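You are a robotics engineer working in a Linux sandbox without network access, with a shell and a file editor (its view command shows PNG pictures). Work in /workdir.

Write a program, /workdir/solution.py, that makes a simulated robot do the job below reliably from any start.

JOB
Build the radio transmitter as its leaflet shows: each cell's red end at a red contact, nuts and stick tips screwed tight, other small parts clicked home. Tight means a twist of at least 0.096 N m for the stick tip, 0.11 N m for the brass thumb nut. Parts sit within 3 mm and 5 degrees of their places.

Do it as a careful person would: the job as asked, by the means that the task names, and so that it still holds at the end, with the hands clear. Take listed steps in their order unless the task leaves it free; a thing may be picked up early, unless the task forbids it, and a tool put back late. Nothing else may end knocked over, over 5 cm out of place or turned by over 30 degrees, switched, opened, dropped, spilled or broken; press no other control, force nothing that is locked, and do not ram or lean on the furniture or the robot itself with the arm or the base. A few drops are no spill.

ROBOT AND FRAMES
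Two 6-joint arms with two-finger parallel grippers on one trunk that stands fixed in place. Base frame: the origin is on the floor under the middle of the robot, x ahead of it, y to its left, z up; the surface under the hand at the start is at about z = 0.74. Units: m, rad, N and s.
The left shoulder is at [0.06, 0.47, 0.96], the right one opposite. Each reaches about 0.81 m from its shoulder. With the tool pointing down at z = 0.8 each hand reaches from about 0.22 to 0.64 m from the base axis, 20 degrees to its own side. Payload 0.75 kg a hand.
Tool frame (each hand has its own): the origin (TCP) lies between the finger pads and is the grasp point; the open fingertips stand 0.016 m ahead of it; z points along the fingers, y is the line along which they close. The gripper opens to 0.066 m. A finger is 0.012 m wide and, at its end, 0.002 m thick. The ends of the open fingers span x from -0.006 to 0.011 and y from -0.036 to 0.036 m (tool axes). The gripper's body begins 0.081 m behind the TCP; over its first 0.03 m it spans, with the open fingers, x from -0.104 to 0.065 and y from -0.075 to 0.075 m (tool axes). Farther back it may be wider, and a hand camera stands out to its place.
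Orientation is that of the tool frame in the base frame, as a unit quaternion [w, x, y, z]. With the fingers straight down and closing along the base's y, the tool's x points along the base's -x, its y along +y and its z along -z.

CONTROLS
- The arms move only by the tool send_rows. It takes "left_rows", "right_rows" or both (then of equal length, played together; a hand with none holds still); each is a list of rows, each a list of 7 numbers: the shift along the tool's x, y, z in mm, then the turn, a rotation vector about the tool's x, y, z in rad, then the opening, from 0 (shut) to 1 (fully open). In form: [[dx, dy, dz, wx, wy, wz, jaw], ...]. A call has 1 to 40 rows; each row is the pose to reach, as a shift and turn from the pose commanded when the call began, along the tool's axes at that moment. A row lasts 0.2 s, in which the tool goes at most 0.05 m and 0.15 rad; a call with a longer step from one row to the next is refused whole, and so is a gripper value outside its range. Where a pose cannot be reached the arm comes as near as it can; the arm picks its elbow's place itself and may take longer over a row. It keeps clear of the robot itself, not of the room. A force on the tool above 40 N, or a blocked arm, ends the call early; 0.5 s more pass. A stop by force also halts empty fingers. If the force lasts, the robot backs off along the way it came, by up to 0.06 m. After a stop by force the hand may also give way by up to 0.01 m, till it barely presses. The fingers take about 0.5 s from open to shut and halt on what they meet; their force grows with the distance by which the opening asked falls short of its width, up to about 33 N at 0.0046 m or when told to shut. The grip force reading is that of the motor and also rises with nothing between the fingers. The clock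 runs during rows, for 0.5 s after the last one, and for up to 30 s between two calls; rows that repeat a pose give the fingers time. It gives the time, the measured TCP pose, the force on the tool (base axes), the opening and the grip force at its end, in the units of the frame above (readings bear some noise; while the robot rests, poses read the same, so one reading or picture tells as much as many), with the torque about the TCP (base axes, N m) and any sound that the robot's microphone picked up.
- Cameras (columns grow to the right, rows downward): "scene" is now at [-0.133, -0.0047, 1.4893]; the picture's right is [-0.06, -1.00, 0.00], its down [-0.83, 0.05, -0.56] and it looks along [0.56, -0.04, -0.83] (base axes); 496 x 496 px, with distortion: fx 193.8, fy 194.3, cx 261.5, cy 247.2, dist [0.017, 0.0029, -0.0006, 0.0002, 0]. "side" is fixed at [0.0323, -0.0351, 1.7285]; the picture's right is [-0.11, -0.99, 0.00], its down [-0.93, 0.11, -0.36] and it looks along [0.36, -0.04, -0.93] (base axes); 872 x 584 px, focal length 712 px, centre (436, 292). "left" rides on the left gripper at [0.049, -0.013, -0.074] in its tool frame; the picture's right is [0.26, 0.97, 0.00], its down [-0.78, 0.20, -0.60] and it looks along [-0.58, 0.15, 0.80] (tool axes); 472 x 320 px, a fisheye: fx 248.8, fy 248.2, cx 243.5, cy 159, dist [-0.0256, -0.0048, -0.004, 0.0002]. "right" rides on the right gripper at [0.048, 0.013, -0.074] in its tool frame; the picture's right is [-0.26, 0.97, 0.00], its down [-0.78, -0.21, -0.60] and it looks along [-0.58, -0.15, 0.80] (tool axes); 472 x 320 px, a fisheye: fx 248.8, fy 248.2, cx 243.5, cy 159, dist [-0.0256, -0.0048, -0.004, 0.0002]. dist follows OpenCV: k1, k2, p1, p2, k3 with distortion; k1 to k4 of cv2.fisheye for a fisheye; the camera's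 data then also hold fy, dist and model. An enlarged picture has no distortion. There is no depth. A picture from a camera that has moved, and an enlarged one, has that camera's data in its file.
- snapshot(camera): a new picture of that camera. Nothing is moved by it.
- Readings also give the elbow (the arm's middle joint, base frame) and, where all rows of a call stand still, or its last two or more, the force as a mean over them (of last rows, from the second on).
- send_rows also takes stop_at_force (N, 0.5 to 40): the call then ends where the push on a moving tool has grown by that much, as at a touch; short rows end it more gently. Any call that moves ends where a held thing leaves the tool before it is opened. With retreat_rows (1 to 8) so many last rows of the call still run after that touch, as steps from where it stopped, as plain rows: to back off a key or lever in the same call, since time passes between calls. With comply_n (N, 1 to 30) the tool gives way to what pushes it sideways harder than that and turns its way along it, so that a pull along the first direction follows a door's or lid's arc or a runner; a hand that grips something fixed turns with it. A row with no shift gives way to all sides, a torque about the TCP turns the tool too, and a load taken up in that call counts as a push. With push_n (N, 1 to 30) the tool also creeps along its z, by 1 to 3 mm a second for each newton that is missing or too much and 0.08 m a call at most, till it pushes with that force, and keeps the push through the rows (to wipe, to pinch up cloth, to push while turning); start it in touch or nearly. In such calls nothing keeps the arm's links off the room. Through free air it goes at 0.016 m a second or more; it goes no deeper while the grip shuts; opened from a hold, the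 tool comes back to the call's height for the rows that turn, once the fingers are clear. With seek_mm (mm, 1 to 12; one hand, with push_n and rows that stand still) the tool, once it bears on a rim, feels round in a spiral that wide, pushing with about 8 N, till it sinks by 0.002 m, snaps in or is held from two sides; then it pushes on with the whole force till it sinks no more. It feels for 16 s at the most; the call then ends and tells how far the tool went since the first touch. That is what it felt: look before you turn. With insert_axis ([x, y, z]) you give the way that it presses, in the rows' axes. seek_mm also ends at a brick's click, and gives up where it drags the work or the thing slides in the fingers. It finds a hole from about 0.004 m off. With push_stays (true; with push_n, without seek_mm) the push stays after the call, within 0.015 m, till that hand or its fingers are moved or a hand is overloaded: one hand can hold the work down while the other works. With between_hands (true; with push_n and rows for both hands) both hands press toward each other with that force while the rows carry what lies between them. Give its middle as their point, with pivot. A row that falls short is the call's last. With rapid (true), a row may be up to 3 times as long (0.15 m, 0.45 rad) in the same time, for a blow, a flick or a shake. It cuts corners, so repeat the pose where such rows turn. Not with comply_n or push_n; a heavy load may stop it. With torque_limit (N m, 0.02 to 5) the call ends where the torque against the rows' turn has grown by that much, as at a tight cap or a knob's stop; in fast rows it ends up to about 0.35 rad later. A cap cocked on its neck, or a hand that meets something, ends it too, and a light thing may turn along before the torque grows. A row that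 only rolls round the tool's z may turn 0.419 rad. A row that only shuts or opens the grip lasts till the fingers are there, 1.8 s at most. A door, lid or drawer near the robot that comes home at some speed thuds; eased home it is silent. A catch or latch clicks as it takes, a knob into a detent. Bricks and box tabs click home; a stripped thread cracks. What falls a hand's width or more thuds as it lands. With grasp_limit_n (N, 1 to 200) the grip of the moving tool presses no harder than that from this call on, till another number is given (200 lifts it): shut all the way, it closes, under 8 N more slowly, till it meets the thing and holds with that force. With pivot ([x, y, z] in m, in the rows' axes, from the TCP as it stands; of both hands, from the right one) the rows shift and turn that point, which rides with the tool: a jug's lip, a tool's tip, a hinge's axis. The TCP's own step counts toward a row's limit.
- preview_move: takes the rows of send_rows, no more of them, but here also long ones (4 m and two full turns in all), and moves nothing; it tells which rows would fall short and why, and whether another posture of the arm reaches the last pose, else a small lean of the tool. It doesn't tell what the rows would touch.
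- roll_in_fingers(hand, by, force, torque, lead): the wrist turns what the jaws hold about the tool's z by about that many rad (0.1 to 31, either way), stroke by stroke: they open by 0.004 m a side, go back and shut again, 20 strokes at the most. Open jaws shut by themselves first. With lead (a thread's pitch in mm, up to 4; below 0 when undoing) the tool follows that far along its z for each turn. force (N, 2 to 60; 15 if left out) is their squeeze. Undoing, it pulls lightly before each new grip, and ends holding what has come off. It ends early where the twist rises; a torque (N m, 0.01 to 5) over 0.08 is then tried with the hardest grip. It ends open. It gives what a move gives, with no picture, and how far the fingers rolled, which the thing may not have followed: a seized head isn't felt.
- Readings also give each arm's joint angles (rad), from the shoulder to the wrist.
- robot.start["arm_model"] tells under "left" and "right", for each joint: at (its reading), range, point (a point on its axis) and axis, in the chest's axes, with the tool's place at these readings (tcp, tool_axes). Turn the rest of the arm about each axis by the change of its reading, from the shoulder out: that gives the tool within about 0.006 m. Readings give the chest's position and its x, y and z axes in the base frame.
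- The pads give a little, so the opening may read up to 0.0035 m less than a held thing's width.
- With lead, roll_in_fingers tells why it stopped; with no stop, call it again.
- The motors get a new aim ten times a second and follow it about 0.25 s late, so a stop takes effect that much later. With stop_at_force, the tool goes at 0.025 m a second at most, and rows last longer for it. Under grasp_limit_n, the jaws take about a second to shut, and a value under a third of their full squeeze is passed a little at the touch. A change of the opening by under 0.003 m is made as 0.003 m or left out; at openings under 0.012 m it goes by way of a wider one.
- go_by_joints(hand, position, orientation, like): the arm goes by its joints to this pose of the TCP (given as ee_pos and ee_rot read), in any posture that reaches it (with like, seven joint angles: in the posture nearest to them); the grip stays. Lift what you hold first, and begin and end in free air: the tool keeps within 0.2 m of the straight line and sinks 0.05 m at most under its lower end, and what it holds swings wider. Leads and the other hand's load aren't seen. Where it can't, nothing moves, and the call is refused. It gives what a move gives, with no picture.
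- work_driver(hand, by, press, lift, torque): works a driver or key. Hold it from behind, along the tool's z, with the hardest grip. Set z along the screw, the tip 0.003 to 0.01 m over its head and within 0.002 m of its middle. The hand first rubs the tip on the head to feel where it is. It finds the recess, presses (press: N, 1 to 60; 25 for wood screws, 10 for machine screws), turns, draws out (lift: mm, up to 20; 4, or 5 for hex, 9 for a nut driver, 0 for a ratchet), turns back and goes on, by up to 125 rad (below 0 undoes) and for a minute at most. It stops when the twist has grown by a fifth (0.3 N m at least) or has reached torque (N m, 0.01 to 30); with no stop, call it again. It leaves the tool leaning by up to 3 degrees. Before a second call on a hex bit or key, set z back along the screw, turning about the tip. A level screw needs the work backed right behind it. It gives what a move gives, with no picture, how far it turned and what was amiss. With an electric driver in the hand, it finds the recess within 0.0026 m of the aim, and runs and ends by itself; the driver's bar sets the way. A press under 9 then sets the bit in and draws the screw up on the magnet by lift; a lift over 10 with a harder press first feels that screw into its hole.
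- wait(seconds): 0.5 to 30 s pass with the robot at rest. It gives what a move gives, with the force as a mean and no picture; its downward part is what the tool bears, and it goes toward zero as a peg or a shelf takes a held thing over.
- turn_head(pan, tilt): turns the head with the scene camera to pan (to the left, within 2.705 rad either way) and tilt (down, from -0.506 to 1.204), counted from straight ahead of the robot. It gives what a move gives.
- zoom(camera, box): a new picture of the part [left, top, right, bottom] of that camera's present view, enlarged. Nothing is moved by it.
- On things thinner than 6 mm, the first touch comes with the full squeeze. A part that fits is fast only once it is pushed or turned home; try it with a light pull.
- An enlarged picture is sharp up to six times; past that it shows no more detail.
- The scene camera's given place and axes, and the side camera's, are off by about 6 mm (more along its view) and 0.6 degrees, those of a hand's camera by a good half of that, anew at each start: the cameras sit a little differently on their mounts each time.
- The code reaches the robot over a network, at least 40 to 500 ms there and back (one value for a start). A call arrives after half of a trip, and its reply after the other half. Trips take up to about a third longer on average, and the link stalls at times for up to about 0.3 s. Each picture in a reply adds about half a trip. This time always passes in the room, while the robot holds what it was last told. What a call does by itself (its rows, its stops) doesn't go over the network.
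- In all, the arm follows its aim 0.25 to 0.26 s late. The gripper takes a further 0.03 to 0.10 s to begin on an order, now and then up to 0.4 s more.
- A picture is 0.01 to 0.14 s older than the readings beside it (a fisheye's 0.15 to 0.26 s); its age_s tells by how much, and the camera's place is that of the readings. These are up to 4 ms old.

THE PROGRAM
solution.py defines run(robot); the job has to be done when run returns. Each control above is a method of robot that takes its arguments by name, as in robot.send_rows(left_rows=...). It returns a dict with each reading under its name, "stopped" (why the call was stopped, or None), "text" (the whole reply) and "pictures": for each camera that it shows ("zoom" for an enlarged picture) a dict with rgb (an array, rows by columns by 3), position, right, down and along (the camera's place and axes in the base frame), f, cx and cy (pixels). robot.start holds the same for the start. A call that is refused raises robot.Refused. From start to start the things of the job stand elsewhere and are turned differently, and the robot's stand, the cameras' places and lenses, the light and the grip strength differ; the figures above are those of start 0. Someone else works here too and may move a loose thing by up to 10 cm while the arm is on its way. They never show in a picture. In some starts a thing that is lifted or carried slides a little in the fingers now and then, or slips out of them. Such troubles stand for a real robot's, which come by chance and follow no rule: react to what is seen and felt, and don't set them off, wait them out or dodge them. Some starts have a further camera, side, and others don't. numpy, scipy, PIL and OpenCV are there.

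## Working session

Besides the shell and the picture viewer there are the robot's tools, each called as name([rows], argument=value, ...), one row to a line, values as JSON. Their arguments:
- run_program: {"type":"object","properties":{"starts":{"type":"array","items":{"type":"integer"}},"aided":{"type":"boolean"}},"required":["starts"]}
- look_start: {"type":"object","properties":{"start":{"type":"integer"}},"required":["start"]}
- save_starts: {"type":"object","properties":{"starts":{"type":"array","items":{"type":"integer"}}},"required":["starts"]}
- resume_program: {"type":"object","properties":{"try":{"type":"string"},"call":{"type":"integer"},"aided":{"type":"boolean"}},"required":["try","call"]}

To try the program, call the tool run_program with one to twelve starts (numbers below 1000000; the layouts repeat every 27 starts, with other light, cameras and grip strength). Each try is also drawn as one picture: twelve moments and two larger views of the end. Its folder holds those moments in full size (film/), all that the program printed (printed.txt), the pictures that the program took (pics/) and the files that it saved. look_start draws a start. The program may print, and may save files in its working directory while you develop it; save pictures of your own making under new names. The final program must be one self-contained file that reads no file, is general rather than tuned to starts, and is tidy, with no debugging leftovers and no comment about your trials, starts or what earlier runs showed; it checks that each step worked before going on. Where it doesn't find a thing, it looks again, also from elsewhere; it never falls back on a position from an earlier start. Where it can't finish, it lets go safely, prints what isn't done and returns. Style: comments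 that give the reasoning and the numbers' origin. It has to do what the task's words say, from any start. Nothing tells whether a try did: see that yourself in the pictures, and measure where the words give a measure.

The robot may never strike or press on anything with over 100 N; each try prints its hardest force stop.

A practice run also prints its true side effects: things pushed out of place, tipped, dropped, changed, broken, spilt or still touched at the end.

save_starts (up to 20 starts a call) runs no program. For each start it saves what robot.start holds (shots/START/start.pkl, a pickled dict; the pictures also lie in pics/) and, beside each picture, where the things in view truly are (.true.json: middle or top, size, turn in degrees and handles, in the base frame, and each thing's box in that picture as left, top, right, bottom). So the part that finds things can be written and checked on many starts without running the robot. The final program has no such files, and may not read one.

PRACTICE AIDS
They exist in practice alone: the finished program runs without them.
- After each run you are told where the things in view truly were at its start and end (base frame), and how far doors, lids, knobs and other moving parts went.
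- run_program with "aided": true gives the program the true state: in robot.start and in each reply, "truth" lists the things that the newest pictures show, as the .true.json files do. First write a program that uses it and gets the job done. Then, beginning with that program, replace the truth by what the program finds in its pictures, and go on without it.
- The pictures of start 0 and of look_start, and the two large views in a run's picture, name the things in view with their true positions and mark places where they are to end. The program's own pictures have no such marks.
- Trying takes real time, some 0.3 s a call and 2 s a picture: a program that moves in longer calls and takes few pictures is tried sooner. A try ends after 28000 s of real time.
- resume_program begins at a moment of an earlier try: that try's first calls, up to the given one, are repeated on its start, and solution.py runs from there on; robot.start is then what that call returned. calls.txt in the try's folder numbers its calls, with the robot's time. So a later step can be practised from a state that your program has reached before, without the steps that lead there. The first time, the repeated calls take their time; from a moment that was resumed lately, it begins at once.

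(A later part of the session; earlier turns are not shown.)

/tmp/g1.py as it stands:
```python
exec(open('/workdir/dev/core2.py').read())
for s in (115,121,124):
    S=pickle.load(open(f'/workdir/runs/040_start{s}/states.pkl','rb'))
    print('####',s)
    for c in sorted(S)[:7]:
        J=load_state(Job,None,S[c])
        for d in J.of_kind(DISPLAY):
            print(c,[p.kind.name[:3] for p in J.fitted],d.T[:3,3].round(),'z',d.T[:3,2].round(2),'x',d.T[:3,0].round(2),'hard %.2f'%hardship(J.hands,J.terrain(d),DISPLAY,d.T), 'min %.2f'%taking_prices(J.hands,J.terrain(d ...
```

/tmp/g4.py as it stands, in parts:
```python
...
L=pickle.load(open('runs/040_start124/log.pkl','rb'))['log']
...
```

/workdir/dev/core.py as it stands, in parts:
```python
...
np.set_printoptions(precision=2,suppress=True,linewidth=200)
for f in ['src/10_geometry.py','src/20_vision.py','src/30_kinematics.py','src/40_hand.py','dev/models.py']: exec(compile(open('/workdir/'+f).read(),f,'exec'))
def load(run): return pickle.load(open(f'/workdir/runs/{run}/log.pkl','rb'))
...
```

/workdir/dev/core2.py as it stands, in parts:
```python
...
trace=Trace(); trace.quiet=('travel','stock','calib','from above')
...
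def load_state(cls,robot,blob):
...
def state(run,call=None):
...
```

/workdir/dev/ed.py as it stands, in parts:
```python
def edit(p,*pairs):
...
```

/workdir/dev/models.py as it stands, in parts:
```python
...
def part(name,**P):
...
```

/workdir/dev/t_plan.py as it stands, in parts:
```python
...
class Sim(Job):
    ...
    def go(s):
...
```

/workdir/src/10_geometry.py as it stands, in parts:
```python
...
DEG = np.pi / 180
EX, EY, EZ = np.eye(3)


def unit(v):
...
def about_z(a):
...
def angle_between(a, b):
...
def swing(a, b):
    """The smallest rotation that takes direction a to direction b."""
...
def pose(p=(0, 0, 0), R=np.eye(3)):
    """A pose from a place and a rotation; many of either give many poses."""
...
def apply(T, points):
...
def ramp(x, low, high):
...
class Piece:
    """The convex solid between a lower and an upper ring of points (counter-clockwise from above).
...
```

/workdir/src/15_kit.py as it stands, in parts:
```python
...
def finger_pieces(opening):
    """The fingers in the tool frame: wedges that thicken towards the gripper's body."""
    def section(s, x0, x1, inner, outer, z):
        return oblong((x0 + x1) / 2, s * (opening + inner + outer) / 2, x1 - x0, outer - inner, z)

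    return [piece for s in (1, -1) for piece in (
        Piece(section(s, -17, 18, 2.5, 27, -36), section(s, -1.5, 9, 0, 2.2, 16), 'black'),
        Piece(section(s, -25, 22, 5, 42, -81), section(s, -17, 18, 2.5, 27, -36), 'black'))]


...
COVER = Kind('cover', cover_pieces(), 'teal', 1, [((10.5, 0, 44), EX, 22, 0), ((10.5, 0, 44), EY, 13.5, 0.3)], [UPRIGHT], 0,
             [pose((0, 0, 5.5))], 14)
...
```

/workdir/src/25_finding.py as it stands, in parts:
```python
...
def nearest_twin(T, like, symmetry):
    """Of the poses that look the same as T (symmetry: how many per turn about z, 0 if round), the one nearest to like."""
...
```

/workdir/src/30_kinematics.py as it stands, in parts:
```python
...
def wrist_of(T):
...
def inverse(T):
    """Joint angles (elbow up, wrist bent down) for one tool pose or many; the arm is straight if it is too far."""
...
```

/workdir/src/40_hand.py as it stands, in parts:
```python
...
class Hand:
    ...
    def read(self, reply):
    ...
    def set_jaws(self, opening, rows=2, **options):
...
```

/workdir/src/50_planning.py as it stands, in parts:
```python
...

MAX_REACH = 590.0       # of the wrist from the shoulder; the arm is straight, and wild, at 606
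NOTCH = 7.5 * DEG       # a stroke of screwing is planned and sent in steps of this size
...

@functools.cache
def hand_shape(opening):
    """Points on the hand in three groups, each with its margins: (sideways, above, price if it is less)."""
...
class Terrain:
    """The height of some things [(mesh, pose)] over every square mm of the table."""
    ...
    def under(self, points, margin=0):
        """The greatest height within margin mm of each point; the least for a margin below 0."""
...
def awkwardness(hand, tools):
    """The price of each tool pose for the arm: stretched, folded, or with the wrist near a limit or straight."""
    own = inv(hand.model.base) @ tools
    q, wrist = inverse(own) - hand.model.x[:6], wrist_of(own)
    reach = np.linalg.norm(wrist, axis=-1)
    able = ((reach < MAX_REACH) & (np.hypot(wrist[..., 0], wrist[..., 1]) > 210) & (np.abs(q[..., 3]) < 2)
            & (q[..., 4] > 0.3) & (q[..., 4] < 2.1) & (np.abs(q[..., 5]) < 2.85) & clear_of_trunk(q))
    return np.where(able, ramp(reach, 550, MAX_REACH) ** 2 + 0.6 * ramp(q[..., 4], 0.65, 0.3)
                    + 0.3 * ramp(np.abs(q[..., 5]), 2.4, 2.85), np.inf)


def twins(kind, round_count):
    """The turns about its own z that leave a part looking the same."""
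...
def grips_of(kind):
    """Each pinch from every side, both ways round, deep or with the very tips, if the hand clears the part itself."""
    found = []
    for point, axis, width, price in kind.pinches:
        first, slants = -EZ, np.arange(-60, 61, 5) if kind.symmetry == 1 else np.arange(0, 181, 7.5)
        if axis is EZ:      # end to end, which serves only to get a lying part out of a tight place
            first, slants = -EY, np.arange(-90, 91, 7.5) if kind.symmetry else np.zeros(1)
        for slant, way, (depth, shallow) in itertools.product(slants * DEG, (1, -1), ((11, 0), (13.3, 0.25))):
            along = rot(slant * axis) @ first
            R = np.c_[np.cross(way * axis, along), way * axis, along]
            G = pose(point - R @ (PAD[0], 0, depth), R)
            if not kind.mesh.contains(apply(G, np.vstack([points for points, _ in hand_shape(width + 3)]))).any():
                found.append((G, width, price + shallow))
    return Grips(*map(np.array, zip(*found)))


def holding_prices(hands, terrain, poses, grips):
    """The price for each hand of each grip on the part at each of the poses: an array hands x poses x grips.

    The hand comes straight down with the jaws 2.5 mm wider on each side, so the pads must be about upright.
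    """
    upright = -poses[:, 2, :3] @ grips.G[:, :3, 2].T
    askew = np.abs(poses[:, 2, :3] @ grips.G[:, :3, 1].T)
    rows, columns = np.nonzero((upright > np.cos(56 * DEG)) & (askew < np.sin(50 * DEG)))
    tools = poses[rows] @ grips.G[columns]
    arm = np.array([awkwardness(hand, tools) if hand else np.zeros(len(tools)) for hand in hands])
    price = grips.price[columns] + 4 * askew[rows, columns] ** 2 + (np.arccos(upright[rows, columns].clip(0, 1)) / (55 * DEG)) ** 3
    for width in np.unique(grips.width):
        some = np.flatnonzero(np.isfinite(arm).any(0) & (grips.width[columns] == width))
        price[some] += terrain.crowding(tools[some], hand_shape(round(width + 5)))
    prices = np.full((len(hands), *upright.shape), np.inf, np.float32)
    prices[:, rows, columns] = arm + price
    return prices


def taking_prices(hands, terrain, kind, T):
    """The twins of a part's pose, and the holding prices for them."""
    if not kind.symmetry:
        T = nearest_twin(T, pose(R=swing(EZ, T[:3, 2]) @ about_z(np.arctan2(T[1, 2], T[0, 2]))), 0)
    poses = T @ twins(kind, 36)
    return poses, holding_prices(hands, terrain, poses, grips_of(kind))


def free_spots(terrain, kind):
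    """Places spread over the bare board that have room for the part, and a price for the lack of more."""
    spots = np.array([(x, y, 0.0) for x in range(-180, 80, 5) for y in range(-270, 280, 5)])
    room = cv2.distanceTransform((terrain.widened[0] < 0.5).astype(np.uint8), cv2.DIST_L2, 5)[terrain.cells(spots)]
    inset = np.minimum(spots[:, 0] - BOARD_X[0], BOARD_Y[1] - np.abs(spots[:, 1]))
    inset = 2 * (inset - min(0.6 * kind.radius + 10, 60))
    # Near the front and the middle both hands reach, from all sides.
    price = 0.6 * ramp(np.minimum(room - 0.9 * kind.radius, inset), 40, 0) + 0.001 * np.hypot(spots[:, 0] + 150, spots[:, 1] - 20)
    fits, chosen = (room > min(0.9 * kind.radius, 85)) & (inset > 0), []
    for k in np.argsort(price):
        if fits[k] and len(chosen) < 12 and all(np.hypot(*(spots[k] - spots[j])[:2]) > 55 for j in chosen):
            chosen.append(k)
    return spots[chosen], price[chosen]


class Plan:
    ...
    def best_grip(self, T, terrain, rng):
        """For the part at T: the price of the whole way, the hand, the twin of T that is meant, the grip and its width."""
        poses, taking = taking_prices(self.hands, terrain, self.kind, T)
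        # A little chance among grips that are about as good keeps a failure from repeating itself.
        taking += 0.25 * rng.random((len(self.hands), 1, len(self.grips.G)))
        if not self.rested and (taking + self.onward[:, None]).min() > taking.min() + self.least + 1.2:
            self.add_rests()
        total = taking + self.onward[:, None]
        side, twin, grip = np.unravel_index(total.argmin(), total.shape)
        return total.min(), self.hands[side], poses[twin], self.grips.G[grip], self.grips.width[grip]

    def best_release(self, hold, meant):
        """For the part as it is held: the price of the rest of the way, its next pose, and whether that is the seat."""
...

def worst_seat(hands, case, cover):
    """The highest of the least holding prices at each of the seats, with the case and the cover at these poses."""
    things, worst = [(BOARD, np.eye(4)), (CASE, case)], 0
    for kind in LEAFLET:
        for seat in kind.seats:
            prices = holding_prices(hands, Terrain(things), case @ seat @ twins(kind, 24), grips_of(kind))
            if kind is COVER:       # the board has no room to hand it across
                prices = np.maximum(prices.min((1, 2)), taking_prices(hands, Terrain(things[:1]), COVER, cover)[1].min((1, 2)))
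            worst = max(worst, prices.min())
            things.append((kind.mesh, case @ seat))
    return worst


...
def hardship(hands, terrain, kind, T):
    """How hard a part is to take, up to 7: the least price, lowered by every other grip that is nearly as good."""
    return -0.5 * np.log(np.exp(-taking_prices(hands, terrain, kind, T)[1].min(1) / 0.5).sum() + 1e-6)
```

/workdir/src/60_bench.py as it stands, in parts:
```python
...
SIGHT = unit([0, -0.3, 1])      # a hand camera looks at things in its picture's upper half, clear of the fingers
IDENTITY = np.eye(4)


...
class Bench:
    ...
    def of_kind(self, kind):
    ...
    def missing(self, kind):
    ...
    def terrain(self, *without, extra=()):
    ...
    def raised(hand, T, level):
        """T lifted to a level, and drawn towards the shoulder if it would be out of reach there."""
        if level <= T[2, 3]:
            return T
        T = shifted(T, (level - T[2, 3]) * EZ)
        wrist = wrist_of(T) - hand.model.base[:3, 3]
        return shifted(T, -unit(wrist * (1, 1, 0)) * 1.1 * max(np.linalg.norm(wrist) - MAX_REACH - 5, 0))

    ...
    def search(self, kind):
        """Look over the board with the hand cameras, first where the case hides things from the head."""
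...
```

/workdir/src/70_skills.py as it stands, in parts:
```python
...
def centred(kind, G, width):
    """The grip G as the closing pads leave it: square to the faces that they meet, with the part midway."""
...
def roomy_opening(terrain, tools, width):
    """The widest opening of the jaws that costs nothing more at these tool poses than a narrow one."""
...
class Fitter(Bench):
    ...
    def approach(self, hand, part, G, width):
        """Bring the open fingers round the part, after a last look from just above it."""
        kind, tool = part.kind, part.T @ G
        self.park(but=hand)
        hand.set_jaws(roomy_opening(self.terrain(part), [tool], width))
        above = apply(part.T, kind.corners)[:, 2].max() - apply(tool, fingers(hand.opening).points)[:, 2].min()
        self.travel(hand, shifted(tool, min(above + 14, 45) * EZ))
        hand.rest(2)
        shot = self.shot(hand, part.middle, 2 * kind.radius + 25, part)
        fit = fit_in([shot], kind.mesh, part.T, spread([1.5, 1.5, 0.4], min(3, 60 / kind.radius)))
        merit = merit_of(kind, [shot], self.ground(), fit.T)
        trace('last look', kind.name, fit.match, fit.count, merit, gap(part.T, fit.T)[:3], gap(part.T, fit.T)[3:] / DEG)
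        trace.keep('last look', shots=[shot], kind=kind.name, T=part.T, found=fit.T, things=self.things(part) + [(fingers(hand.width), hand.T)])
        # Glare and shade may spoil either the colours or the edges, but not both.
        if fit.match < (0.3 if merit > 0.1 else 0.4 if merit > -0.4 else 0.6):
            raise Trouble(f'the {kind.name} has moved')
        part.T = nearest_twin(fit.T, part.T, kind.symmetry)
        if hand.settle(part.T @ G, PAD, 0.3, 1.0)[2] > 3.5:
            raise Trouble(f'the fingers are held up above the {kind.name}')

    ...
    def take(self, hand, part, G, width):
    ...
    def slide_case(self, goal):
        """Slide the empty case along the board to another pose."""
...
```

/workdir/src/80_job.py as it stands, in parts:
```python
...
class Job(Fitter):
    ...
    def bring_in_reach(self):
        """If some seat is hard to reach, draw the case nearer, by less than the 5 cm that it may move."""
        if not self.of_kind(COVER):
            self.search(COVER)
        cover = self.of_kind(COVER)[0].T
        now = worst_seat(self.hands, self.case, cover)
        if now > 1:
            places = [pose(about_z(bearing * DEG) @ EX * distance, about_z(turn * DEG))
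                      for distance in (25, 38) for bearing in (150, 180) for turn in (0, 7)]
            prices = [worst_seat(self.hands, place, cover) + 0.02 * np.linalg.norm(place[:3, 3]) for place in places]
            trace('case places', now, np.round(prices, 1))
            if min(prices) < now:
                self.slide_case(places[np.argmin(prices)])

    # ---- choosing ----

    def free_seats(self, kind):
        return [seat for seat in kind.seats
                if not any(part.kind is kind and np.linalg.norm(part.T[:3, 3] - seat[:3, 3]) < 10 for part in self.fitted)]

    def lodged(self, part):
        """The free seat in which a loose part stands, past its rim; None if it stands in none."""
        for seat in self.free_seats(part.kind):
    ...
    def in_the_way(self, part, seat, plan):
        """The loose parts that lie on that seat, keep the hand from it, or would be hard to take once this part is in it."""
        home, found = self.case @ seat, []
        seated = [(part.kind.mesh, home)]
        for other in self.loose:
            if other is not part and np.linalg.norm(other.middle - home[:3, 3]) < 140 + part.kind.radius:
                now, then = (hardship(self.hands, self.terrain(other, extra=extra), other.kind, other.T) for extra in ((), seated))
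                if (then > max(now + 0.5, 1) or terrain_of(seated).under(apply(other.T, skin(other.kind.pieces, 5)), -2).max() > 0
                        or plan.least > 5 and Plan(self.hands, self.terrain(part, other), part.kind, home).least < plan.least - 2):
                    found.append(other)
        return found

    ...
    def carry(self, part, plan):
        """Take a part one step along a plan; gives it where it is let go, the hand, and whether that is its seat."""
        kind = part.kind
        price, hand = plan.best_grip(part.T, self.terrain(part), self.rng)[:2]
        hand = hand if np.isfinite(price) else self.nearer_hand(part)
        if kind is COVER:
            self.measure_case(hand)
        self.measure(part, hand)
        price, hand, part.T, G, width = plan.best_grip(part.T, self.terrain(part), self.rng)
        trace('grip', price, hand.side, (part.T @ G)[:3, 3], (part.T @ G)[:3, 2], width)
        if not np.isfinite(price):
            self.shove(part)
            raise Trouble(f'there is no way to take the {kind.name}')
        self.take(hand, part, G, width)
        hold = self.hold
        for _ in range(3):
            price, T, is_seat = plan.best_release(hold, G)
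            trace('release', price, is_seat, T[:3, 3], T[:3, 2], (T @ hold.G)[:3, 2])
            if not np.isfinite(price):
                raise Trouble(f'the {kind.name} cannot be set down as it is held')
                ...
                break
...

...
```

View /tmp/m.png

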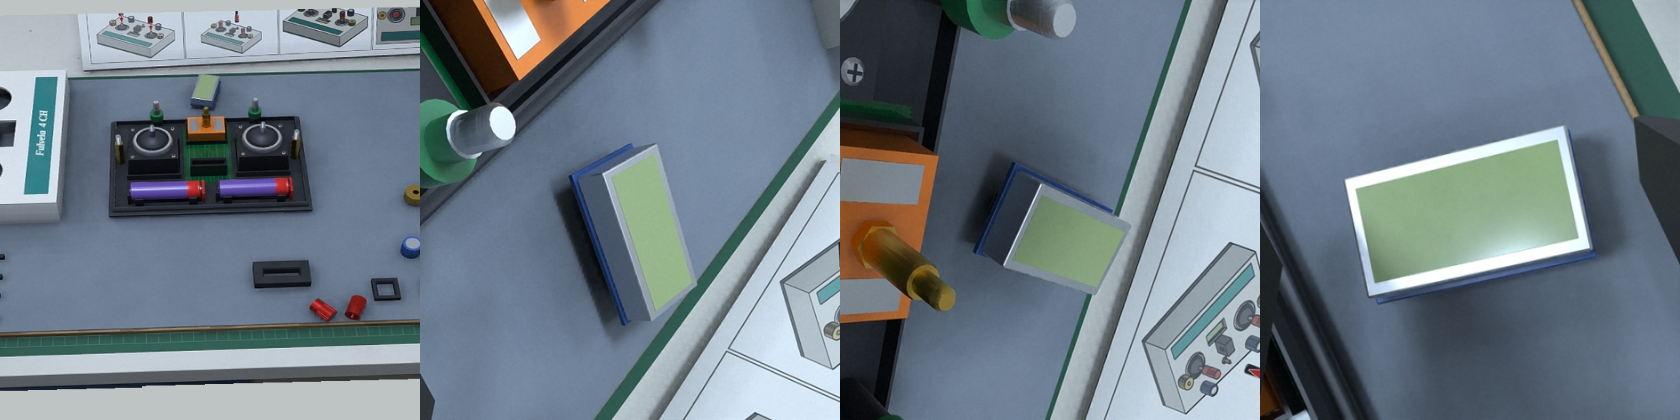

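```bash
cd /workdir && cat >> /tmp/g4.py <<'E'
print()
for c in list(range(575,580)):
    e=L[c-1]; r=e['r']; h.read({**r,'text':''}); F=h.force; M=h.torque; R=h.T[:3,:3]
    p=np.cross(F,M)/(F@F)*1000; print(c,F,M,'tool F',R.T@F,'tool p',R.T@p,'world',h.T[:3,3]+p)
print(R)
E
python3 /tmp/g4.py | tail -8; grep -n -i "finger" dev/*.py | head -10; ls dev
```

```text
575 [-3.1 -1.7  1.1] [0.01 0.07 0.06] tool F [-1.21 -2.59 -2.36] tool p [ -0.13 -16.31  17.99] world [86.6   2.67 17.67]
576 [-7.1 -3.4  2.6] [ 0.01  0.01 -0.06] tool F [-2.36 -6.05 -5.16] tool p [-4.36  3.9  -2.58] world [102.19 -17.8   29.45]
577 [-1.  -0.3  3. ] [-0.14  0.13  0.02] tool F [ 1.41 -0.85 -2.72] tool p [-48.08 -28.95 -15.91] world [ 60.79 -51.19  12.98]
578 [-2.5 -0.7  3.2] [-0.06  0.06 -0.05] tool F [ 0.95 -2.22 -3.34] tool p [-22.99  -4.61  -3.44] world [ 90.64 -30.12  18.61]
579 [-4.6 -2.4  6. ] [-0.13  0.16 -0.04] tool F [ 0.93 -3.83 -6.88] tool p [-24.56  -9.66   2.06] world [ 86.22 -27.01  13.08]
[[ 0.19  0.97  0.15]
 [ 0.77 -0.24  0.59]
 [ 0.61  0.01 -0.79]]
dev/base.py:15:    """yaw of the camera's forward direction; tilt>0: fingers point forward"""
dev/exp.py:22:        v=h.look(np.array(at,float),span); F=Mesh(finger_pieces(h.width))
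dev/exp.py:63:    T=h.T; print('%-10s p'%tag,T[:3,3],'F',h.force,'M',h.torque,'w %.1f'%h.width,'gf',h.reply[h.side+'_finger_force'],'lag',np.round((h.q-h.aim)*1000).astype(int), tail(r) if r else '')
dev/exp.py:66:def backdrop(v,h,extra=()): return Drawing(v,[(BOARD,np.eye(4)),(Mesh(finger_pieces(h.width)),h.T)]+list(extra))
dev/models.py:23:def finger_pieces(w):
dev/models.py:71:def finger_pieces(w):
dev/show.py:7:    v=vload(o['v']); F=(Mesh(finger_pieces(o['width'])),o['tool'])
__pycache__
base.py
core.py
core2.py
ed.py
exp.py
ld.py
models.py
parts.pkl
scenes.pkl
see.py
sheet.py
show.py
sum.py
t_measure.py
t_parts.py
t_plan.py
t_stock.py
tr.sh
```

```bash
cd /workdir && cat dev/ed.py && cp -r src old/src_ctx7 && python3 - <<'E'
exec(open('dev/ed.py').read())
edit('15_kit.py',
"""        Piece(section(s, -17, 18, 2.5, 27, -36), section(s, -1.5, 9, 0, 2.2, 16), 'black'),
        Piece(section(s, -25, 22, 5, 42, -81), section(s, -17, 18, 2.5, 27, -36), 'black'))]""",
"""        Piece(section(s, -19, 18, 2.5, 27, -36), section(s, -1.5, 9, 0, 2.2, 16), 'black'),
        Piece(section(s, -35, 22, 5, 42, -81), section(s, -19, 18, 2.5, 27, -36), 'black'))]""")
edit('50_planning.py',
"""def holding_prices(hands, terrain, poses, grips):
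""",
'''def slewed(tools, slew):
    """Tool poses turned about the upright through the pads."""
    R = about_z(slew) @ tools[..., :3, :3]
    return pose(tools[..., :3, 3] + (tools[..., :3, :3] - R) @ PAD, R)


def slewed_width(width, slew):
    """The room that a part needs between slewed fingers, which pass along about 24 mm of it."""
    return width / np.cos(slew) + 24 * abs(np.tan(slew))


def holding_prices(hands, terrain, poses, grips, slew=0.0):
''',
"""    tools = poses[rows] @ grips.G[columns]
""","""    tools = slewed(poses[rows] @ grips.G[columns], slew)
""",
"hand_shape(round(width + 5)))\n    prices =","hand_shape(round(slewed_width(width, slew) + 5)))\n    prices =",
('def taking_prices(','def free_spots('),
'''def taking_prices(hands, terrain, kind, T):
    """Twins of a part's pose, a slew of the tool for each, and the holding prices for them.

    If no grip is easy, the jaws may come slewed and turn the part square as they shut. The pads'
    friction of 0.3 lets them do so from 15 degrees, and from 30 across a part's narrow side.
    """
    if not kind.symmetry:
        T = nearest_twin(T, pose(R=swing(EZ, T[:3, 2]) @ about_z(np.arctan2(T[1, 2], T[0, 2]))), 0)
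    poses, grips = T @ twins(kind, 36), grips_of(kind)
    prices = {0: holding_prices(hands, terrain, poses, grips)}
    if prices[0].min() > 1.2 and kind is not COVER and (kind.symmetry or abs(T[2, 2]) < 0.9):
        for slew, fine in ((15 * DEG, 0.6), (30 * DEG, np.where(grips.width < 0.95 * kind.radius, 1.2, np.inf))):
            prices |= {s: holding_prices(hands, terrain, poses, grips, s) + fine for s in (slew, -slew)}
    return np.tile(poses, (len(prices), 1, 1)), np.repeat(list(prices), len(poses)), np.concatenate(list(prices.values()), 1)


''',
"poses, taking = taking_prices(self.hands, terrain, self.kind, T)","poses, slews, taking = taking_prices(self.hands, terrain, self.kind, T)",
"        return total.min(), self.hands[side], poses[twin], self.grips.G[grip], self.grips.width[grip]",
"        G = inv(poses[twin]) @ slewed(poses[twin] @ self.grips.G[grip], slews[twin])\n        return total.min(), self.hands[side], poses[twin], G, self.grips.width[grip]",
"COVER, cover)[1].min((1, 2))","COVER, cover)[2].min((1, 2))",
"taking_prices(hands, terrain, kind, T)[1].min(1)","taking_prices(hands, terrain, kind, T)[2].min(1)")
edit('70_skills.py',
"""        hand.set_jaws(roomy_opening(self.terrain(part), [tool], width))
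""","""        slew = angle_between(G[:3, 1], centred(kind, G, width)[:3, 1])
        hand.set_jaws(roomy_opening(self.terrain(part), [tool], slewed_width(width, slew)))
""")
edit('80_job.py',"plan.best_release(hold, G)","plan.best_release(hold, centred(kind, G, width))",
"if (then > max(now + 0.5, 1) or","if (then > np.clip(now + 0.5, 1, 6) or")
E
sed -i 's/d.T)\[1\].min()/d.T)[2].min()/' /tmp/g1.py; time python3 /tmp/g1.py | cut -c1-200 | awk '{print $1,$2,$(NF-3),$(NF-2),$(NF-1),$NF}' 2>/dev/null || python3 /tmp/g1.py
```

```text
def edit(p,*pairs):
    p='/workdir/src/'+p; s=open(p).read()
    for a,b in zip(pairs[::2],pairs[1::2]):
        if isinstance(a,tuple):
            i=s.index(a[0]); j=s.index(a[1],i) if a[1] else len(s); s=s[:i]+b+s[j:]
        else:
            assert s.count(a)==1,(p,a,s.count(a)); s=s.replace(a,b)
    open(p,'w').write(s)
#### 115
113 [] [96. 11. -0.] z [-0.  0.  1.] x [1.   0.02 0.  ] hard 2.74 min 2.74
179 ['cel'] [96. 11. -0.] z [-0.  0.  1.] x [1.   0.02 0.  ] hard 2.74 min 2.74
247 ['cel'] [96. 11. -0.] z [-0.  0.  1.] x [1.   0.02 0.  ] hard 2.74 min 2.74
308 ['cel', 'cel'] [96. 11. -0.] z [-0.  0.  1.] x [1.   0.02 0.  ] hard 2.74 min 2.74
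372 ['cel', 'cel', 'sti'] [96. 11. -0.] z [-0.  0.  1.] x [1.   0.02 0.  ] hard 2.34 min 2.34
484 ['cel', 'cel', 'sti', 'sti'] [96. 11. -0.] z [-0.  0.  1.] x [1.   0.02 0.  ] hard 2.34 min 2.34
591 ['cel', 'cel', 'sti', 'sti', 'rad'] [96. 11. -0.] z [-0.  0.  1.] x [1.   0.02 0.  ] hard 2.34 min 2.34
#### 121
109 [] [106.  30.  -0.] z [-0.  0.  1.] x [0.42 0.91 0.  ] hard 2.27 min 2.27
175 ['cel'] [106.  30.  -0.] z [-0.  0.  1.] x [0.42 0.91 0.  ] hard 2.27 min 2.27
283 ['cel', 'cel'] [106.  30.  -0.] z [-0.  0.  1.] x [0.42 0.91 0.  ] hard 6.91 min inf
351 ['cel', 'cel', 'sti'] [106.  30.  -0.] z [-0.  0.  1.] x [0.42 0.91 0.  ] hard 6.91 min inf
461 ['cel', 'cel', 'sti', 'sti'] [106.  30.  -0.] z [-0.  0.  1.] x [0.42 0.91 0.  ] hard 6.91 min inf
567 ['cel', 'cel', 'sti', 'sti', 'rad'] [106.  30.  -0.] z [-0.  0.  1.] x [0.42 0.91 0.  ] hard 6.91 min inf
583 ['cel', 'cel', 'sti', 'sti', 'rad'] [107.  29.  -0.] z [-0. -0.  1.] x [0.42 0.91 0.  ] hard 6.91 min inf
#### 124
115 [] [102.  -2.  -0.] z [-0. -0.  1.] x [-0.24 -0.97 -0.  ] hard 1.87 min 1.87
182 ['cel'] [102.  -2.  -0.] z [-0. -0.  1.] x [-0.24 -0.97 -0.  ] hard 1.54 min 1.87
284 ['cel', 'cel'] [102.  -2.  -0.] z [-0. -0.  1.] x [-0.24 -0.97 -0.  ] hard 1.31 min 1.75
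347 ['cel', 'cel', 'sti'] [102.  -2.  -0.] z [-0. -0.  1.] x [-0.24 -0.97 -0.  ] hard 1.71 min 1.97
448 ['cel', 'cel', 'sti', 'sti'] [102.  -2.  -0.] z [-0. -0.  1.] x [-0.24 -0.97 -0.  ] hard 1.71 min 1.97
560 ['cel', 'cel', 'sti', 'sti', 'rad'] [102.  -2.  -0.] z [-0. -0.  1.] x [-0.24 -0.97 -0.  ] hard 1.96 min 2.25
588 ['cel', 'cel', 'sti', 'sti', 'rad'] [102.  -2.  -1.] z [-0.01  0.01  1.  ] x [-0.24 -0.97  0.01] hard 6.91 min inf
real	0m3.317s
user	0m3.264s
sys	0m0.187s
```

```bash
cd /workdir && cat > /tmp/f3.py <<'E'
exec(open('/workdir/dev/core2.py').read())
def why(J,part,n=8,W0=None):
    kind=part.kind; T=part.T; terrain=J.terrain(part); g=grips_of(kind)
    if not kind.symmetry: T=nearest_twin(T, pose(R=swing(EZ, T[:3, 2]) @ about_z(np.arctan2(T[1, 2], T[0, 2]))), 0)
    poses=T@twins(kind,36); out=[]
    for P in poses:
      for sl in (0,15,-15,30,-30,45,-45):
        for G,w in zip(g.G,g.width):
            t=slewed(P@G,sl*DEG)
            if W0 and w!=W0: continue
            if abs(sl)>20 and w>0.95*kind.radius: continue
            if t[2,2]>-0.35 or abs(t[2,1])>0.8: continue
            clear=[]
            for pts,m in hand_shape(round(slewed_width(w,sl*DEG)+5)):
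                W=apply(t,pts); clear.append((W[:,2]-terrain.under(W,m[0][0])).min()-m[0][1])
            for h in J.hands:
                own=inv(h.model.base)@t; q=inverse(own); r=np.linalg.norm(wrist_of(own))
                out.append((max(r-590,-min(clear))+50*(abs(q[5])>2.85),h.side,w,'slew',sl,round(r),round(np.degrees(np.arccos(-t[2,2]))),round(t[2,1],2),np.round(clear),q[3:].round(1)))
    for o in sorted(out,key=lambda o:o[0])[:n]: print('  %.1f'%o[0],*o[1:])
E
cat > /tmp/g2.py <<'E'
exec(open('/tmp/f3.py').read())
for s,c,c2 in ((115,113,591),(121,109,567),(124,115,560)):
  for cc in (c,c2):
    J=state(f'040_start{s}',cc); print(s,cc); why(J,J.of_kind(DISPLAY)[0],4)
E
python3 /tmp/g2.py
```

```text
115 113
  -0.6 right 23.6 slew -15 589 37 0.0 [21.  2. 10.] [0.6 0.9 2.1]
  0.3 right 23.6 slew -15 590 37 0.0 [20.  0.  9.] [0.6 0.9 2.1]
  2.5 right 23.6 slew -15 590 37 0.0 [17. -3.  6.] [0.6 0.8 2.1]
  3.4 right 23.6 slew -15 593 37 -0.0 [ 0. 17. 10.] [ 0.6  0.9 -1. ]
115 591
  -0.6 right 23.6 slew -15 589 37 0.0 [ 7.  2. 10.] [0.6 0.9 2.1]
  0.3 right 23.6 slew -15 590 37 0.0 [5. 0. 9.] [0.6 0.9 2.1]
  2.5 right 23.6 slew -15 590 37 0.0 [ 2. -3.  6.] [0.6 0.8 2.1]
  3.4 right 23.6 slew -15 593 37 -0.0 [ 0. 13. 10.] [ 0.6  0.9 -1. ]
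121 109
  -3.1 left 23.6 slew -15 586 38 0.0 [6. 3. 8.] [ 0.   0.6 -0. ]
  0.1 left 23.6 slew 0 586 38 -0.0 [-0. 19. 10.] [0.3 0.7 2.6]
  0.6 left 23.6 slew -15 585 38 0.0 [-1.  5. 10.] [ 0.   0.6 -0. ]
  0.9 left 23.6 slew 0 591 38 0.0 [ 8. 23. 10.] [ 0.3  0.7 -0.5]
121 567
  5.9 left 23.6 slew -15 585 38 0.0 [-6.  5. 10.] [ 0.   0.6 -0. ]
  7.7 left 23.6 slew -15 586 38 0.0 [-8.  3.  8.] [ 0.   0.6 -0. ]
  10.4 left 23.6 slew -15 585 38 0.0 [-10.   0.   6.] [ 0.   0.6 -0. ]
  12.0 left 23.6 slew 0 586 38 -0.0 [-12.  10.  10.] [0.3 0.7 2.6]
124 115
  -0.1 right 41.6 slew -15 575 38 -0.0 [ 0. 17. 10.] [ 0.5  0.6 -0.7]
  0.4 right 41.6 slew -15 557 45 -0.0 [-0. 14.  8.] [ 0.8  0.5 -1. ]
  0.5 right 41.6 slew -15 591 30 0.0 [19. 18. 11.] [0.3 0.9 2.6]
  0.6 right 41.6 slew -15 591 30 0.0 [14. 14.  6.] [0.3 0.9 2.6]
124 560
  -2.6 right 41.6 slew -15 570 38 0.0 [4. 3. 9.] [0.5 0.6 2.4]
  -0.8 right 41.6 slew -15 572 38 0.0 [2. 1. 7.] [0.5 0.6 2.4]
  0.5 right 41.6 slew -15 591 30 0.0 [29.  4. 11.] [0.3 0.9 2.6]
  0.6 right 41.6 slew -15 591 30 0.0 [24. -0.  6.] [0.3 0.9 2.6]
```

```bash
cd /workdir && python3 - <<'E'
exec(open('dev/ed.py').read())
edit('50_planning.py',
"MAX_REACH = 590.0       # of the wrist from the shoulder; the arm is straight, and wild, at 606",
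"MAX_REACH = 598.0       # of the wrist from the shoulder; the arm is straight, and wild, at 606",
"ramp(reach, 550, MAX_REACH) ** 2 + 0.6","ramp(reach, 550, 590) ** 2 + ramp(reach, 590, MAX_REACH) + 0.6",
"np.arange(-60, 61, 5) if kind.symmetry == 1 else np.arange(0, 181, 7.5)","np.arange(-60, 61, 5) if kind is COVER else np.arange(0, 181, 5 if kind.symmetry else 7.5)")
edit('60_bench.py',"max(np.linalg.norm(wrist) - MAX_REACH - 5, 0)","max(np.linalg.norm(wrist) - MAX_REACH - 1, 0)")
E
grep -n "MAX_REACH\|awkwardness(" src/*.py | cut -c1-150; cat > /tmp/g6.py <<'E'
exec(open('/workdir/dev/core2.py').read())
J=state('040_start121',567); full=list(J.fitted); J.loose=[]
for name,case,fit in (('empty',IDENTITY,[]),('full',IDENTITY,full),('full-38',pose((-38,0,0)),full)):
  J.case=case; J.fitted=fit; ter=J.terrain(); print(name)
  for x in (90,105,120):
    print(x,' | '.join(' '.join('%.1f'%min(taking_prices(J.hands,ter,DISPLAY,pose((x,y,0),about_z(a*DEG)))[2].min(),9.9) for a in (0,30,60,90,120,150)) for y in (-40,-10,20,50,80)))
E
python3 /tmp/g6.py
```

```text
src/50_planning.py:6:MAX_REACH = 598.0       # of the wrist from the shoulder; the arm is straight, and wild, at 606
src/50_planning.py:79:def awkwardness(hand, tools):
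src/50_planning.py:84:    able = ((reach < MAX_REACH) & (np.hypot(wrist[..., 0], wrist[..., 1]) > 210) & (np.abs(q[..., 3]) < 2)
src/50_planning.py:86:    return np.where(able, ramp(reach, 550, 590) ** 2 + ramp(reach, 590, MAX_REACH) + 0.6 * ramp(q[..., 4], 0.65, 0.3)
src/50_planning.py:141:    arm = np.array([awkwardness(hand, tools) if hand else np.zeros(len(tools)) for hand in hands])
src/50_planning.py:257:    price = awkwardness(hand, poses @ G) + terrain.crowding(poses @ G, hand_shape(round(width + 9)))
src/50_planning.py:290:    prices = np.array([price + awkwardness(hand, tools) for hand in hands])
src/60_bench.py:87:        return shifted(T, -unit(wrist * (1, 1, 0)) * 1.1 * max(np.linalg.norm(wrist) - MAX_REACH - 1, 0))
src/60_bench.py:104:        price = awkwardness(hand, tools) + 2 * ramp(slant, least_slant * DEG, (least_slant - 25) * DEG)
src/60_bench.py:105:        price += np.linalg.norm(eyes - point, axis=1) / 200 + np.where(np.isinf(awkwardness(hand, pose(-20 * EX) @ tools)), 3, 0)
empty
90 1.0 1.1 2.2 1.2 1.1 9.9 | 2.0 0.9 1.4 2.0 1.1 1.3 | 2.7 9.9 1.5 9.9 2.1 1.3 | 1.6 9.9 2.2 2.2 9.9 1.5 | 1.3 0.3 0.8 2.4 0.7 2.7
105 1.2 0.9 1.8 1.3 1.0 1.7 | 2.0 1.0 1.4 2.2 1.0 1.4 | 9.9 2.8 1.6 9.9 2.2 1.6 | 1.8 1.0 2.0 2.4 2.5 2.0 | 1.4 0.4 0.8 1.4 0.4 1.3
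120 1.5 1.0 1.5 1.5 1.0 0.9 | 3.8 1.4 1.6 9.9 1.4 1.6 | 9.9 4.3 2.8 9.9 9.9 2.6 | 2.3 1.1 2.0 2.5 1.3 2.0 | 1.8 0.6 0.7 1.8 0.6 0.9
full
90 1.7 2.2 2.2 1.6 1.5 9.9 | 3.5 9.9 9.9 9.9 9.9 1.4 | 9.9 9.9 9.9 9.9 9.9 9.9 | 2.1 9.9 2.2 2.3 9.9 2.0 | 1.3 0.3 0.8 2.4 0.7 2.7
105 1.7 1.0 1.8 1.8 1.0 1.7 | 9.9 3.0 1.8 9.9 3.0 1.8 | 9.9 9.9 9.9 9.9 9.9 9.9 | 1.8 1.0 2.5 2.4 2.5 2.5 | 1.4 0.4 0.8 1.4 0.4 1.3
120 1.9 1.7 1.5 1.9 1.7 0.9 | 3.8 2.3 1.6 9.9 2.3 1.6 | 9.9 4.3 9.9 9.9 9.9 9.9 | 2.5 1.1 2.0 2.5 1.3 2.0 | 1.8 0.6 0.7 1.8 0.6 0.9
full-38
90 1.2 0.7 0.5 1.2 0.7 0.3 | 1.6 2.5 0.6 2.0 2.5 0.6 | 2.0 1.0 1.8 2.2 1.0 1.8 | 1.5 0.6 0.9 1.5 0.6 0.9 | 1.1 0.3 0.3 1.1 0.3 0.3
105 1.5 1.0 0.5 1.5 1.0 0.5 | 2.0 2.3 0.9 2.0 2.3 0.9 | 2.8 1.3 1.6 2.8 1.3 1.6 | 1.8 0.8 0.9 1.8 0.8 0.9 | 1.2 0.4 0.5 1.2 0.4 0.5
120 1.9 1.0 0.7 1.9 1.0 0.7 | 2.8 2.0 1.1 2.8 2.0 1.1 | 9.9 1.9 1.7 9.9 1.9 1.7 | 2.5 1.1 1.1 2.5 1.1 1.1 | 1.3 0.6 0.7 1.3 0.6 0.7
```

```bash
cd /workdir && cat > /tmp/g7.py <<'E'
exec(open('/workdir/dev/core2.py').read())
for d in sorted(glob.glob('runs/03[89]_*')+glob.glob('runs/040_*')):
    S=pickle.load(open(d+'/states.pkl','rb')); out=[]
    for c in sorted(S):
        J=load_state(Job,None,S[c]); out.append(','.join(k.name.split()[-1][:3] for k in LEAFLET if J.missing(k)>len(J.of_kind(k))) or '-')
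    print(d[5:],int(d.split('start')[1])%27,' '.join(out))
E
python3 /tmp/g7.py; python3 dev/sum.py 040 | awk '/^#/||/!!/||/rim/||/str/||/</' | awk '/^#/{p=($0~/126|132|156/)} p' | cut -c1-220
```

```text
038_start108 0 - - - - - - - dis dis - - - - - - - - - - - - -
038_start110 2 - - - - - - - - - - - - - - - - - - - - - - -
038_start112 4 - - - - - - - - - - - - - - - - - - -
038_start113 5 - - - - - - - - - - - - - - - - - - - - - - - - - - - - - - - - - - -
039_start120 12 - - - - - - - - - - - - - - - -
039_start129 21 - - - - - - - - - - - - - - - - - - - - - - - - - - - - -
039_start134 26 - - - - - - - - - - - - - -
039_start137 2 - - - - - - - - - - - - - -
039_start138 3 - - - - - - - - - - - - - - -
039_start139 4 - - - - - - - - - - - - - - -
040_start115 7 - - - - - - - - - - dis dis dis dis - dis dis dis dis dis
040_start121 13 - - - - - - - - - - - - - - - - - - -
040_start124 16 - - - - - - - - - - - - - - - - - - -
040_start126 18 - - - - - - - - - - - - - - - -
040_start132 24 - - - - - - - - - - - - - -
040_start156 21 - - - - - - - - - - - - - - - -
# 040_start126
122 cell: L1.3 rim1 11N [0.5 0.6 1°]
601 displ: R1.2 slid@629 slid@634 rim1 17N [0.4 0.4 2°]
794 nut: R0.2 [0.8 5.0 0°] str44/0° tw89:0.16 [0.4 0.1 0°]
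1073 nut: R2.0 rest L0.8 [0.4 4.6 0°] str19/22° tw113:0.17 [0.3 -0.2 0°]
1676 tip: R0.5 [0.4 2.1 2°] str24/22° tw71:0.17 [0.4 -0.1 1°]
1952 tip: !!1969 there is no way to take the stick tip@carry;
1977 tip: R3.1 rest L0.5 slid@2039 [0.5 2.3 1°] str16/28° tw58:0.17 [0.3 -0.1 1°]
# 040_start132
676 nut: R0.1 [0.5 4.8 0°] str44/0° tw93:0.25 [0.4 -0.2 0°]
979 nut: R2.0 rest L1.1 [0.6 5.0 1°] str15/28° tw101:0.22 [0.6 0.4 0°]
1680 tip: R0.4 [0.5 2.2 1°] str23/22° tw63:0.15 [0.3 -0.3 1°]
1933 tip: R3.6 [0.2 2.2 1°] str15/35° tw65:0.18 [0.4 -0.2 1°]
# 040_start156
471 modul: R3.0 !!484 the radio module has moved@approach;
599 displ: R0.6 rim5 17N [1.2 -0.1 3°]
756 nut: R0.3 [0.6 5.2 0°] str43/0° tw94:0.20 [0.2 -0.3 0°]
1063 nut: m3 m4 R7.1 rest L2.6 [0.5 4.7 1°] str15/35° tw247:0.20 [0.7 0.0 0°]
1892 tip: R0.7 [0.1 2.5 1°] str23/22° tw61:0.14 [0.6 -0.1 1°]
2144 tip: R3.4 [0.4 2.4 1°] str15/35° tw76:0.17 [0.3 0.1 1°]
```

```bash
cd /workdir && python3 - <<'E'
exec(open('dev/ed.py').read())
edit('50_planning.py',
('def worst_seat(','@functools.cache\ndef pokes'),
'''def case_price(hands, case, loose):
    """How ill the empty case stands at a pose: the price of its worst seat, and of loose parts that it makes hard to take."""
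    things, worst = [(BOARD, IDENTITY), (SURROUNDINGS, IDENTITY), (CASE, case)], 1
    bare = Terrain(things)
    hard = sum(max(hardship(hands, bare, part.kind, part.T) - 1, 0) for part in loose if np.linalg.norm(part.middle) < 160)
    cover = next(part for part in loose if part.kind is COVER)
    for kind in LEAFLET:
        for seat in kind.seats:
            prices = holding_prices(hands, Terrain(things), case @ seat @ twins(kind, 24), grips_of(kind))
            if kind is COVER:       # the board has no room to hand it across
                prices = np.maximum(prices.min((1, 2)), taking_prices(hands, bare, COVER, cover.T)[2].min((1, 2)))
            worst = max(worst, prices.min())
            things.append((kind.mesh, case @ seat))
    return worst + hard


''')
edit('60_bench.py',"IDENTITY = np.eye(4)\n","")
edit('10_geometry.py',"EX, EY, EZ = np.eye(3)\n","EX, EY, EZ = np.eye(3)\nIDENTITY = np.eye(4)\n")
edit('80_job.py',
('        """If some seat is hard to reach','    # ---- choosing'),
'''        """If a seat or a part behind the case is hard to reach, draw the case nearer, by less than 5 cm."""
        if not self.of_kind(COVER):
            self.search(COVER)
        now = case_price(self.hands, self.case, self.loose)
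        if now > 1.5:
            places = [pose(about_z(bearing * DEG) @ EX * distance, about_z(turn * DEG))
                      for distance in (25, 38) for bearing in (150, 180) for turn in (0, 7)]
            prices = [case_price(self.hands, place, self.loose) + 0.02 * np.linalg.norm(place[:3, 3]) for place in places]
            trace('case places', now, np.round(prices, 1))
            if min(prices) < now:
                self.slide_case(places[np.argmin(prices)])

''')
E
grep -h "case places" runs/039*/trace.txt runs/040*/trace.txt; cat > /tmp/g8.py <<'E'
exec(open('/workdir/dev/core2.py').read())
for d in sys.argv[1:]:
    S=pickle.load(open(f'runs/{d}/states.pkl','rb')); J=load_state(Job,None,S[min(S)]); J.case=IDENTITY; t0=time.time()
    places=[pose(about_z(bearing * DEG) @ EX * distance, about_z(turn * DEG)) for distance in (25, 38) for bearing in (150, 180) for turn in (0, 7)]
    print(d,'%.2f'%case_price(J.hands,IDENTITY,[p for p in J.loose if p.kind is COVER]),'%.2f'%case_price(J.hands,IDENTITY,J.loose),np.array([case_price(J.hands,p,J.loose)+0.02*np.linalg.norm(p[:3,3]) for p in places]).round(1),'%.0fs'%(time.time()-t0),flush=True)
E
python3 /tmp/g8.py 040_start115 040_start121 040_start124 040_start126 040_start132 > /tmp/a.txt & python3 /tmp/g8.py 040_start156 039_start138 039_start134 039_start139 038_start108; wait; cat /tmp/a.txt
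```

```text
 104 case places inf [inf 2.  inf 2.2 2.4 1.8 2.9 2.1]
 111 case places 1.64 [1.3 1.1 1.5 1.2 1.3 1.2 1.5 1.3]
 117 case places inf [inf inf inf inf 2.6 2.5 2.8 2.5]
 111 case places inf [2.1 1.5 2.5 1.7 1.8 1.5 2.1 1.7]
 111 case places inf [inf 2.  inf 2.2 2.4 1.8 2.9 2.1]
040_start156 inf inf [3.1 2.  inf 2.2 2.4 1.8 2.9 2.1] 16s
039_start138 inf inf [3.2 3.  3.6 2.8 2.4 2.4 2.7 2.2] 16s
039_start134 1.64 1.64 [1.5 1.5 1.5 1.5 1.8 1.8 1.8 1.8] 29s
039_start139 1.00 1.00 [1.5 1.5 1.5 1.5 1.8 1.8 1.8 1.8] 22s
038_start108 1.00 1.00 [1.5 1.5 1.5 1.5 1.8 1.8 1.8 1.8] 20s
040_start115 1.00 2.34 [1.5 1.6 1.5 1.5 1.8 1.8 1.8 1.8] 17s
040_start121 1.00 1.26 [2.  7.4 1.9 7.4 2.2 2.1 1.8 1.8] 16s
040_start124 1.00 1.07 [1.5 1.5 1.5 1.5 1.8 1.8 1.8 1.8] 27s
040_start126 1.00 1.00 [1.5 1.5 1.5 1.5 1.8 1.8 1.8 1.8] 23s
040_start132 inf inf [2.1 1.5 2.4 1.7 1.8 1.8 2.1 1.8] 23s
```

```bash
cd /workdir && python3 - <<'E'
exec(open('dev/ed.py').read())
edit('80_job.py',"np.clip(now + 0.5, 1, 6)","np.clip(now + 0.5, 1, 2.5)")
E
cat > /tmp/g9.py <<'E'
__name__='x'
exec(open('/workdir/dev/t_plan.py').read())
for d in sys.argv[1:]:
    S=pickle.load(open(f'runs/{d}/states.pkl','rb')); J=load_state(Job,None,S[min(S)]); t0=time.time()
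    print(d,Sim(int(d.split('start')[1])%27,[(p.kind.name,p.T) for p in J.loose],J.case).go(),'%.0fs'%(time.time()-t0),flush=True)
E
python3 /tmp/g9.py 040_start115 040_start121 > /tmp/a.txt & python3 /tmp/g9.py 040_start124 040_start126; wait; cat /tmp/a.txt
```

```text
040_start124  |cel L1.1/7° L1.9 R0.8/7° |uni R1.1/30° R2.5 L1.6/25° |mod R2.8 R1.1/25° |dis R3.8 R0.4/19° |cov L1.7/34° |nut R0.1/7° str21/7° R4.4 L2.4 L0.7/7° str19/22° |kno R0.9/22° R2.3 L1.1/29° |tip R4.7 R3.2/45° str22/22° R3.5 L0.4/22° str17/29° |aer R1.2/30° 199s
040_start126  |cel L1.1/7° L1.9 R0.9/17° |uni R1.1/30° R2.6 L1.6/25° |mod R4.4 R1.2/25° |dis R1.1/20° |cov knoR3.9 L1.6/35° |nut R0.1/7° str21/7° R2.9 L0.7/7° str19/22° |kno R0.8/22° L1.0/29° |tip R0.7/15° str22/22° R3.5 L0.4/22° str17/29° |aer R1.2/30° 168s
040_start115  |cel disR5.0 L1.3/7° L2.7/24° |uni R1.3/29° R3.0 L1.5/25° |mod R4.0 R2.7/45° |dis R0.2/19° |cov L1.6/34° |nut R0.1/7° str21/7° R1.5 L0.6/7° str19/22° |kno R0.7/22° R3.7 L2.7/45° |tip R5.1 R3.1/45° str22/22° R5.8 L3.1/45° str17/29° |aer R1.2/30° 179s
040_start121  |cel L1.1/7° L1.8 R0.8/7° |uni R1.1/30° disL3.0 R3.3 L1.7/25° |mod R2.5/39° |dis R0.4/19° |cov L1.6/34° |nut R0.0/7° str21/7° R2.8 L0.7/7° str19/22° |kno R0.7/22° R2.4 L1.0/29° |tip R4.2 R0.4/15° str22/22° Linf !!no way |aer R1.2/29° 213s
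```

```bash
cd /workdir && cat > /tmp/g2.py <<'E'
exec(open('/tmp/f3.py').read())
for r,c in (('040_start121',567),('040_start126',1952)):
  J=state(r,c)
  for p in J.of_kind(TIP):
    print(r,p.middle,p.T[:3,2],hardship(J.hands,J.terrain(p),TIP,p.T)); why(J,p,3)
E
python3 /tmp/g2.py; awk '$1>=1952 && $1<=2000' runs/040_start126/trace.txt | cut -c1-200 | head -12
```

```text
040_start121 [-144.9  -131.31    6.6 ] [-0.98 -0.21 -0.  ] -0.4594924
  -3.5 right 13.2 slew 15 429 0 -0.0 [70. 27.  4.] [-0.   0.8 -2.8]
  -3.5 right 13.2 slew 15 435 0 0.0 [70. 27.  4.] [-0.   0.8  0.4]
  -3.5 right 20.0 slew -15 437 0 -0.0 [73. 27.  4.] [-0.   0.8 -0.7]
040_start121 [-211.87  -91.26    0.31] [0.36 0.93 0.02] 0.8244101091638344
  -3.8 right 20.0 slew 15 423 1 0.02 [77. 25.  4.] [0.  0.7 1.1]
  -3.8 right 20.0 slew 15 420 1 -0.02 [58. 26.  4.] [ 0.   0.7 -2. ]
  -2.9 right 20.0 slew 15 405 10 -0.02 [73. 30.  3.] [-0.3  0.6 -1.7]
040_start126 [-189.34 -187.87    6.59] [-0.57  0.82  0.  ] -0.79879946
  -3.5 right 13.2 slew 0 357 0 0.0 [73. 27.  3.] [-0.   0.6  1.8]
  -3.5 right 13.2 slew 15 358 0 0.0 [78. 27.  3.] [-0.   0.6  1.5]
  -3.5 right 13.2 slew 0 358 0 -0.0 [73. 27.  3.] [-0.   0.6 -1.3]
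1952 overview case 0.90 [-0.4  -0.47  0.06 -0.   -0.    0.  ]
1952 == state stick tip 1862s
1952 options [(3.3, [-189, -188, 7], 52, 0)]
1960 measure stick tip 2 1.75 0.44 [-186.12 -186.68    6.4 ] [ 0.53 -0.85 -0.02]
1960 grip inf left [-178.69 -198.48    2.66] [-0.53  0.85  0.02] 13.20
1960 shove 3.41 [-13.79  36.48   0.  ] [-200.28 -154.84    6.57] [ 0.  0. -1.]
1966 settled 3 [-0.13  0.56 -0.17] 1.60
1969 !! TROUBLE Trouble there is no way to take the stick tip @ carry:123 < fit_one:190 < attempt:16
1977 overview case 0.90 [-0.4  -0.46  0.06 -0.   -0.    0.  ]
1977 == state stick tip 1880s
1977 options [(3.4, [-195, -163, 6], 52, 0)]
1987 measure stick tip 2 1.91 0.60 [-197.27 -159.36    7.3 ] [ 0.34 -0.94 -0.01]
```

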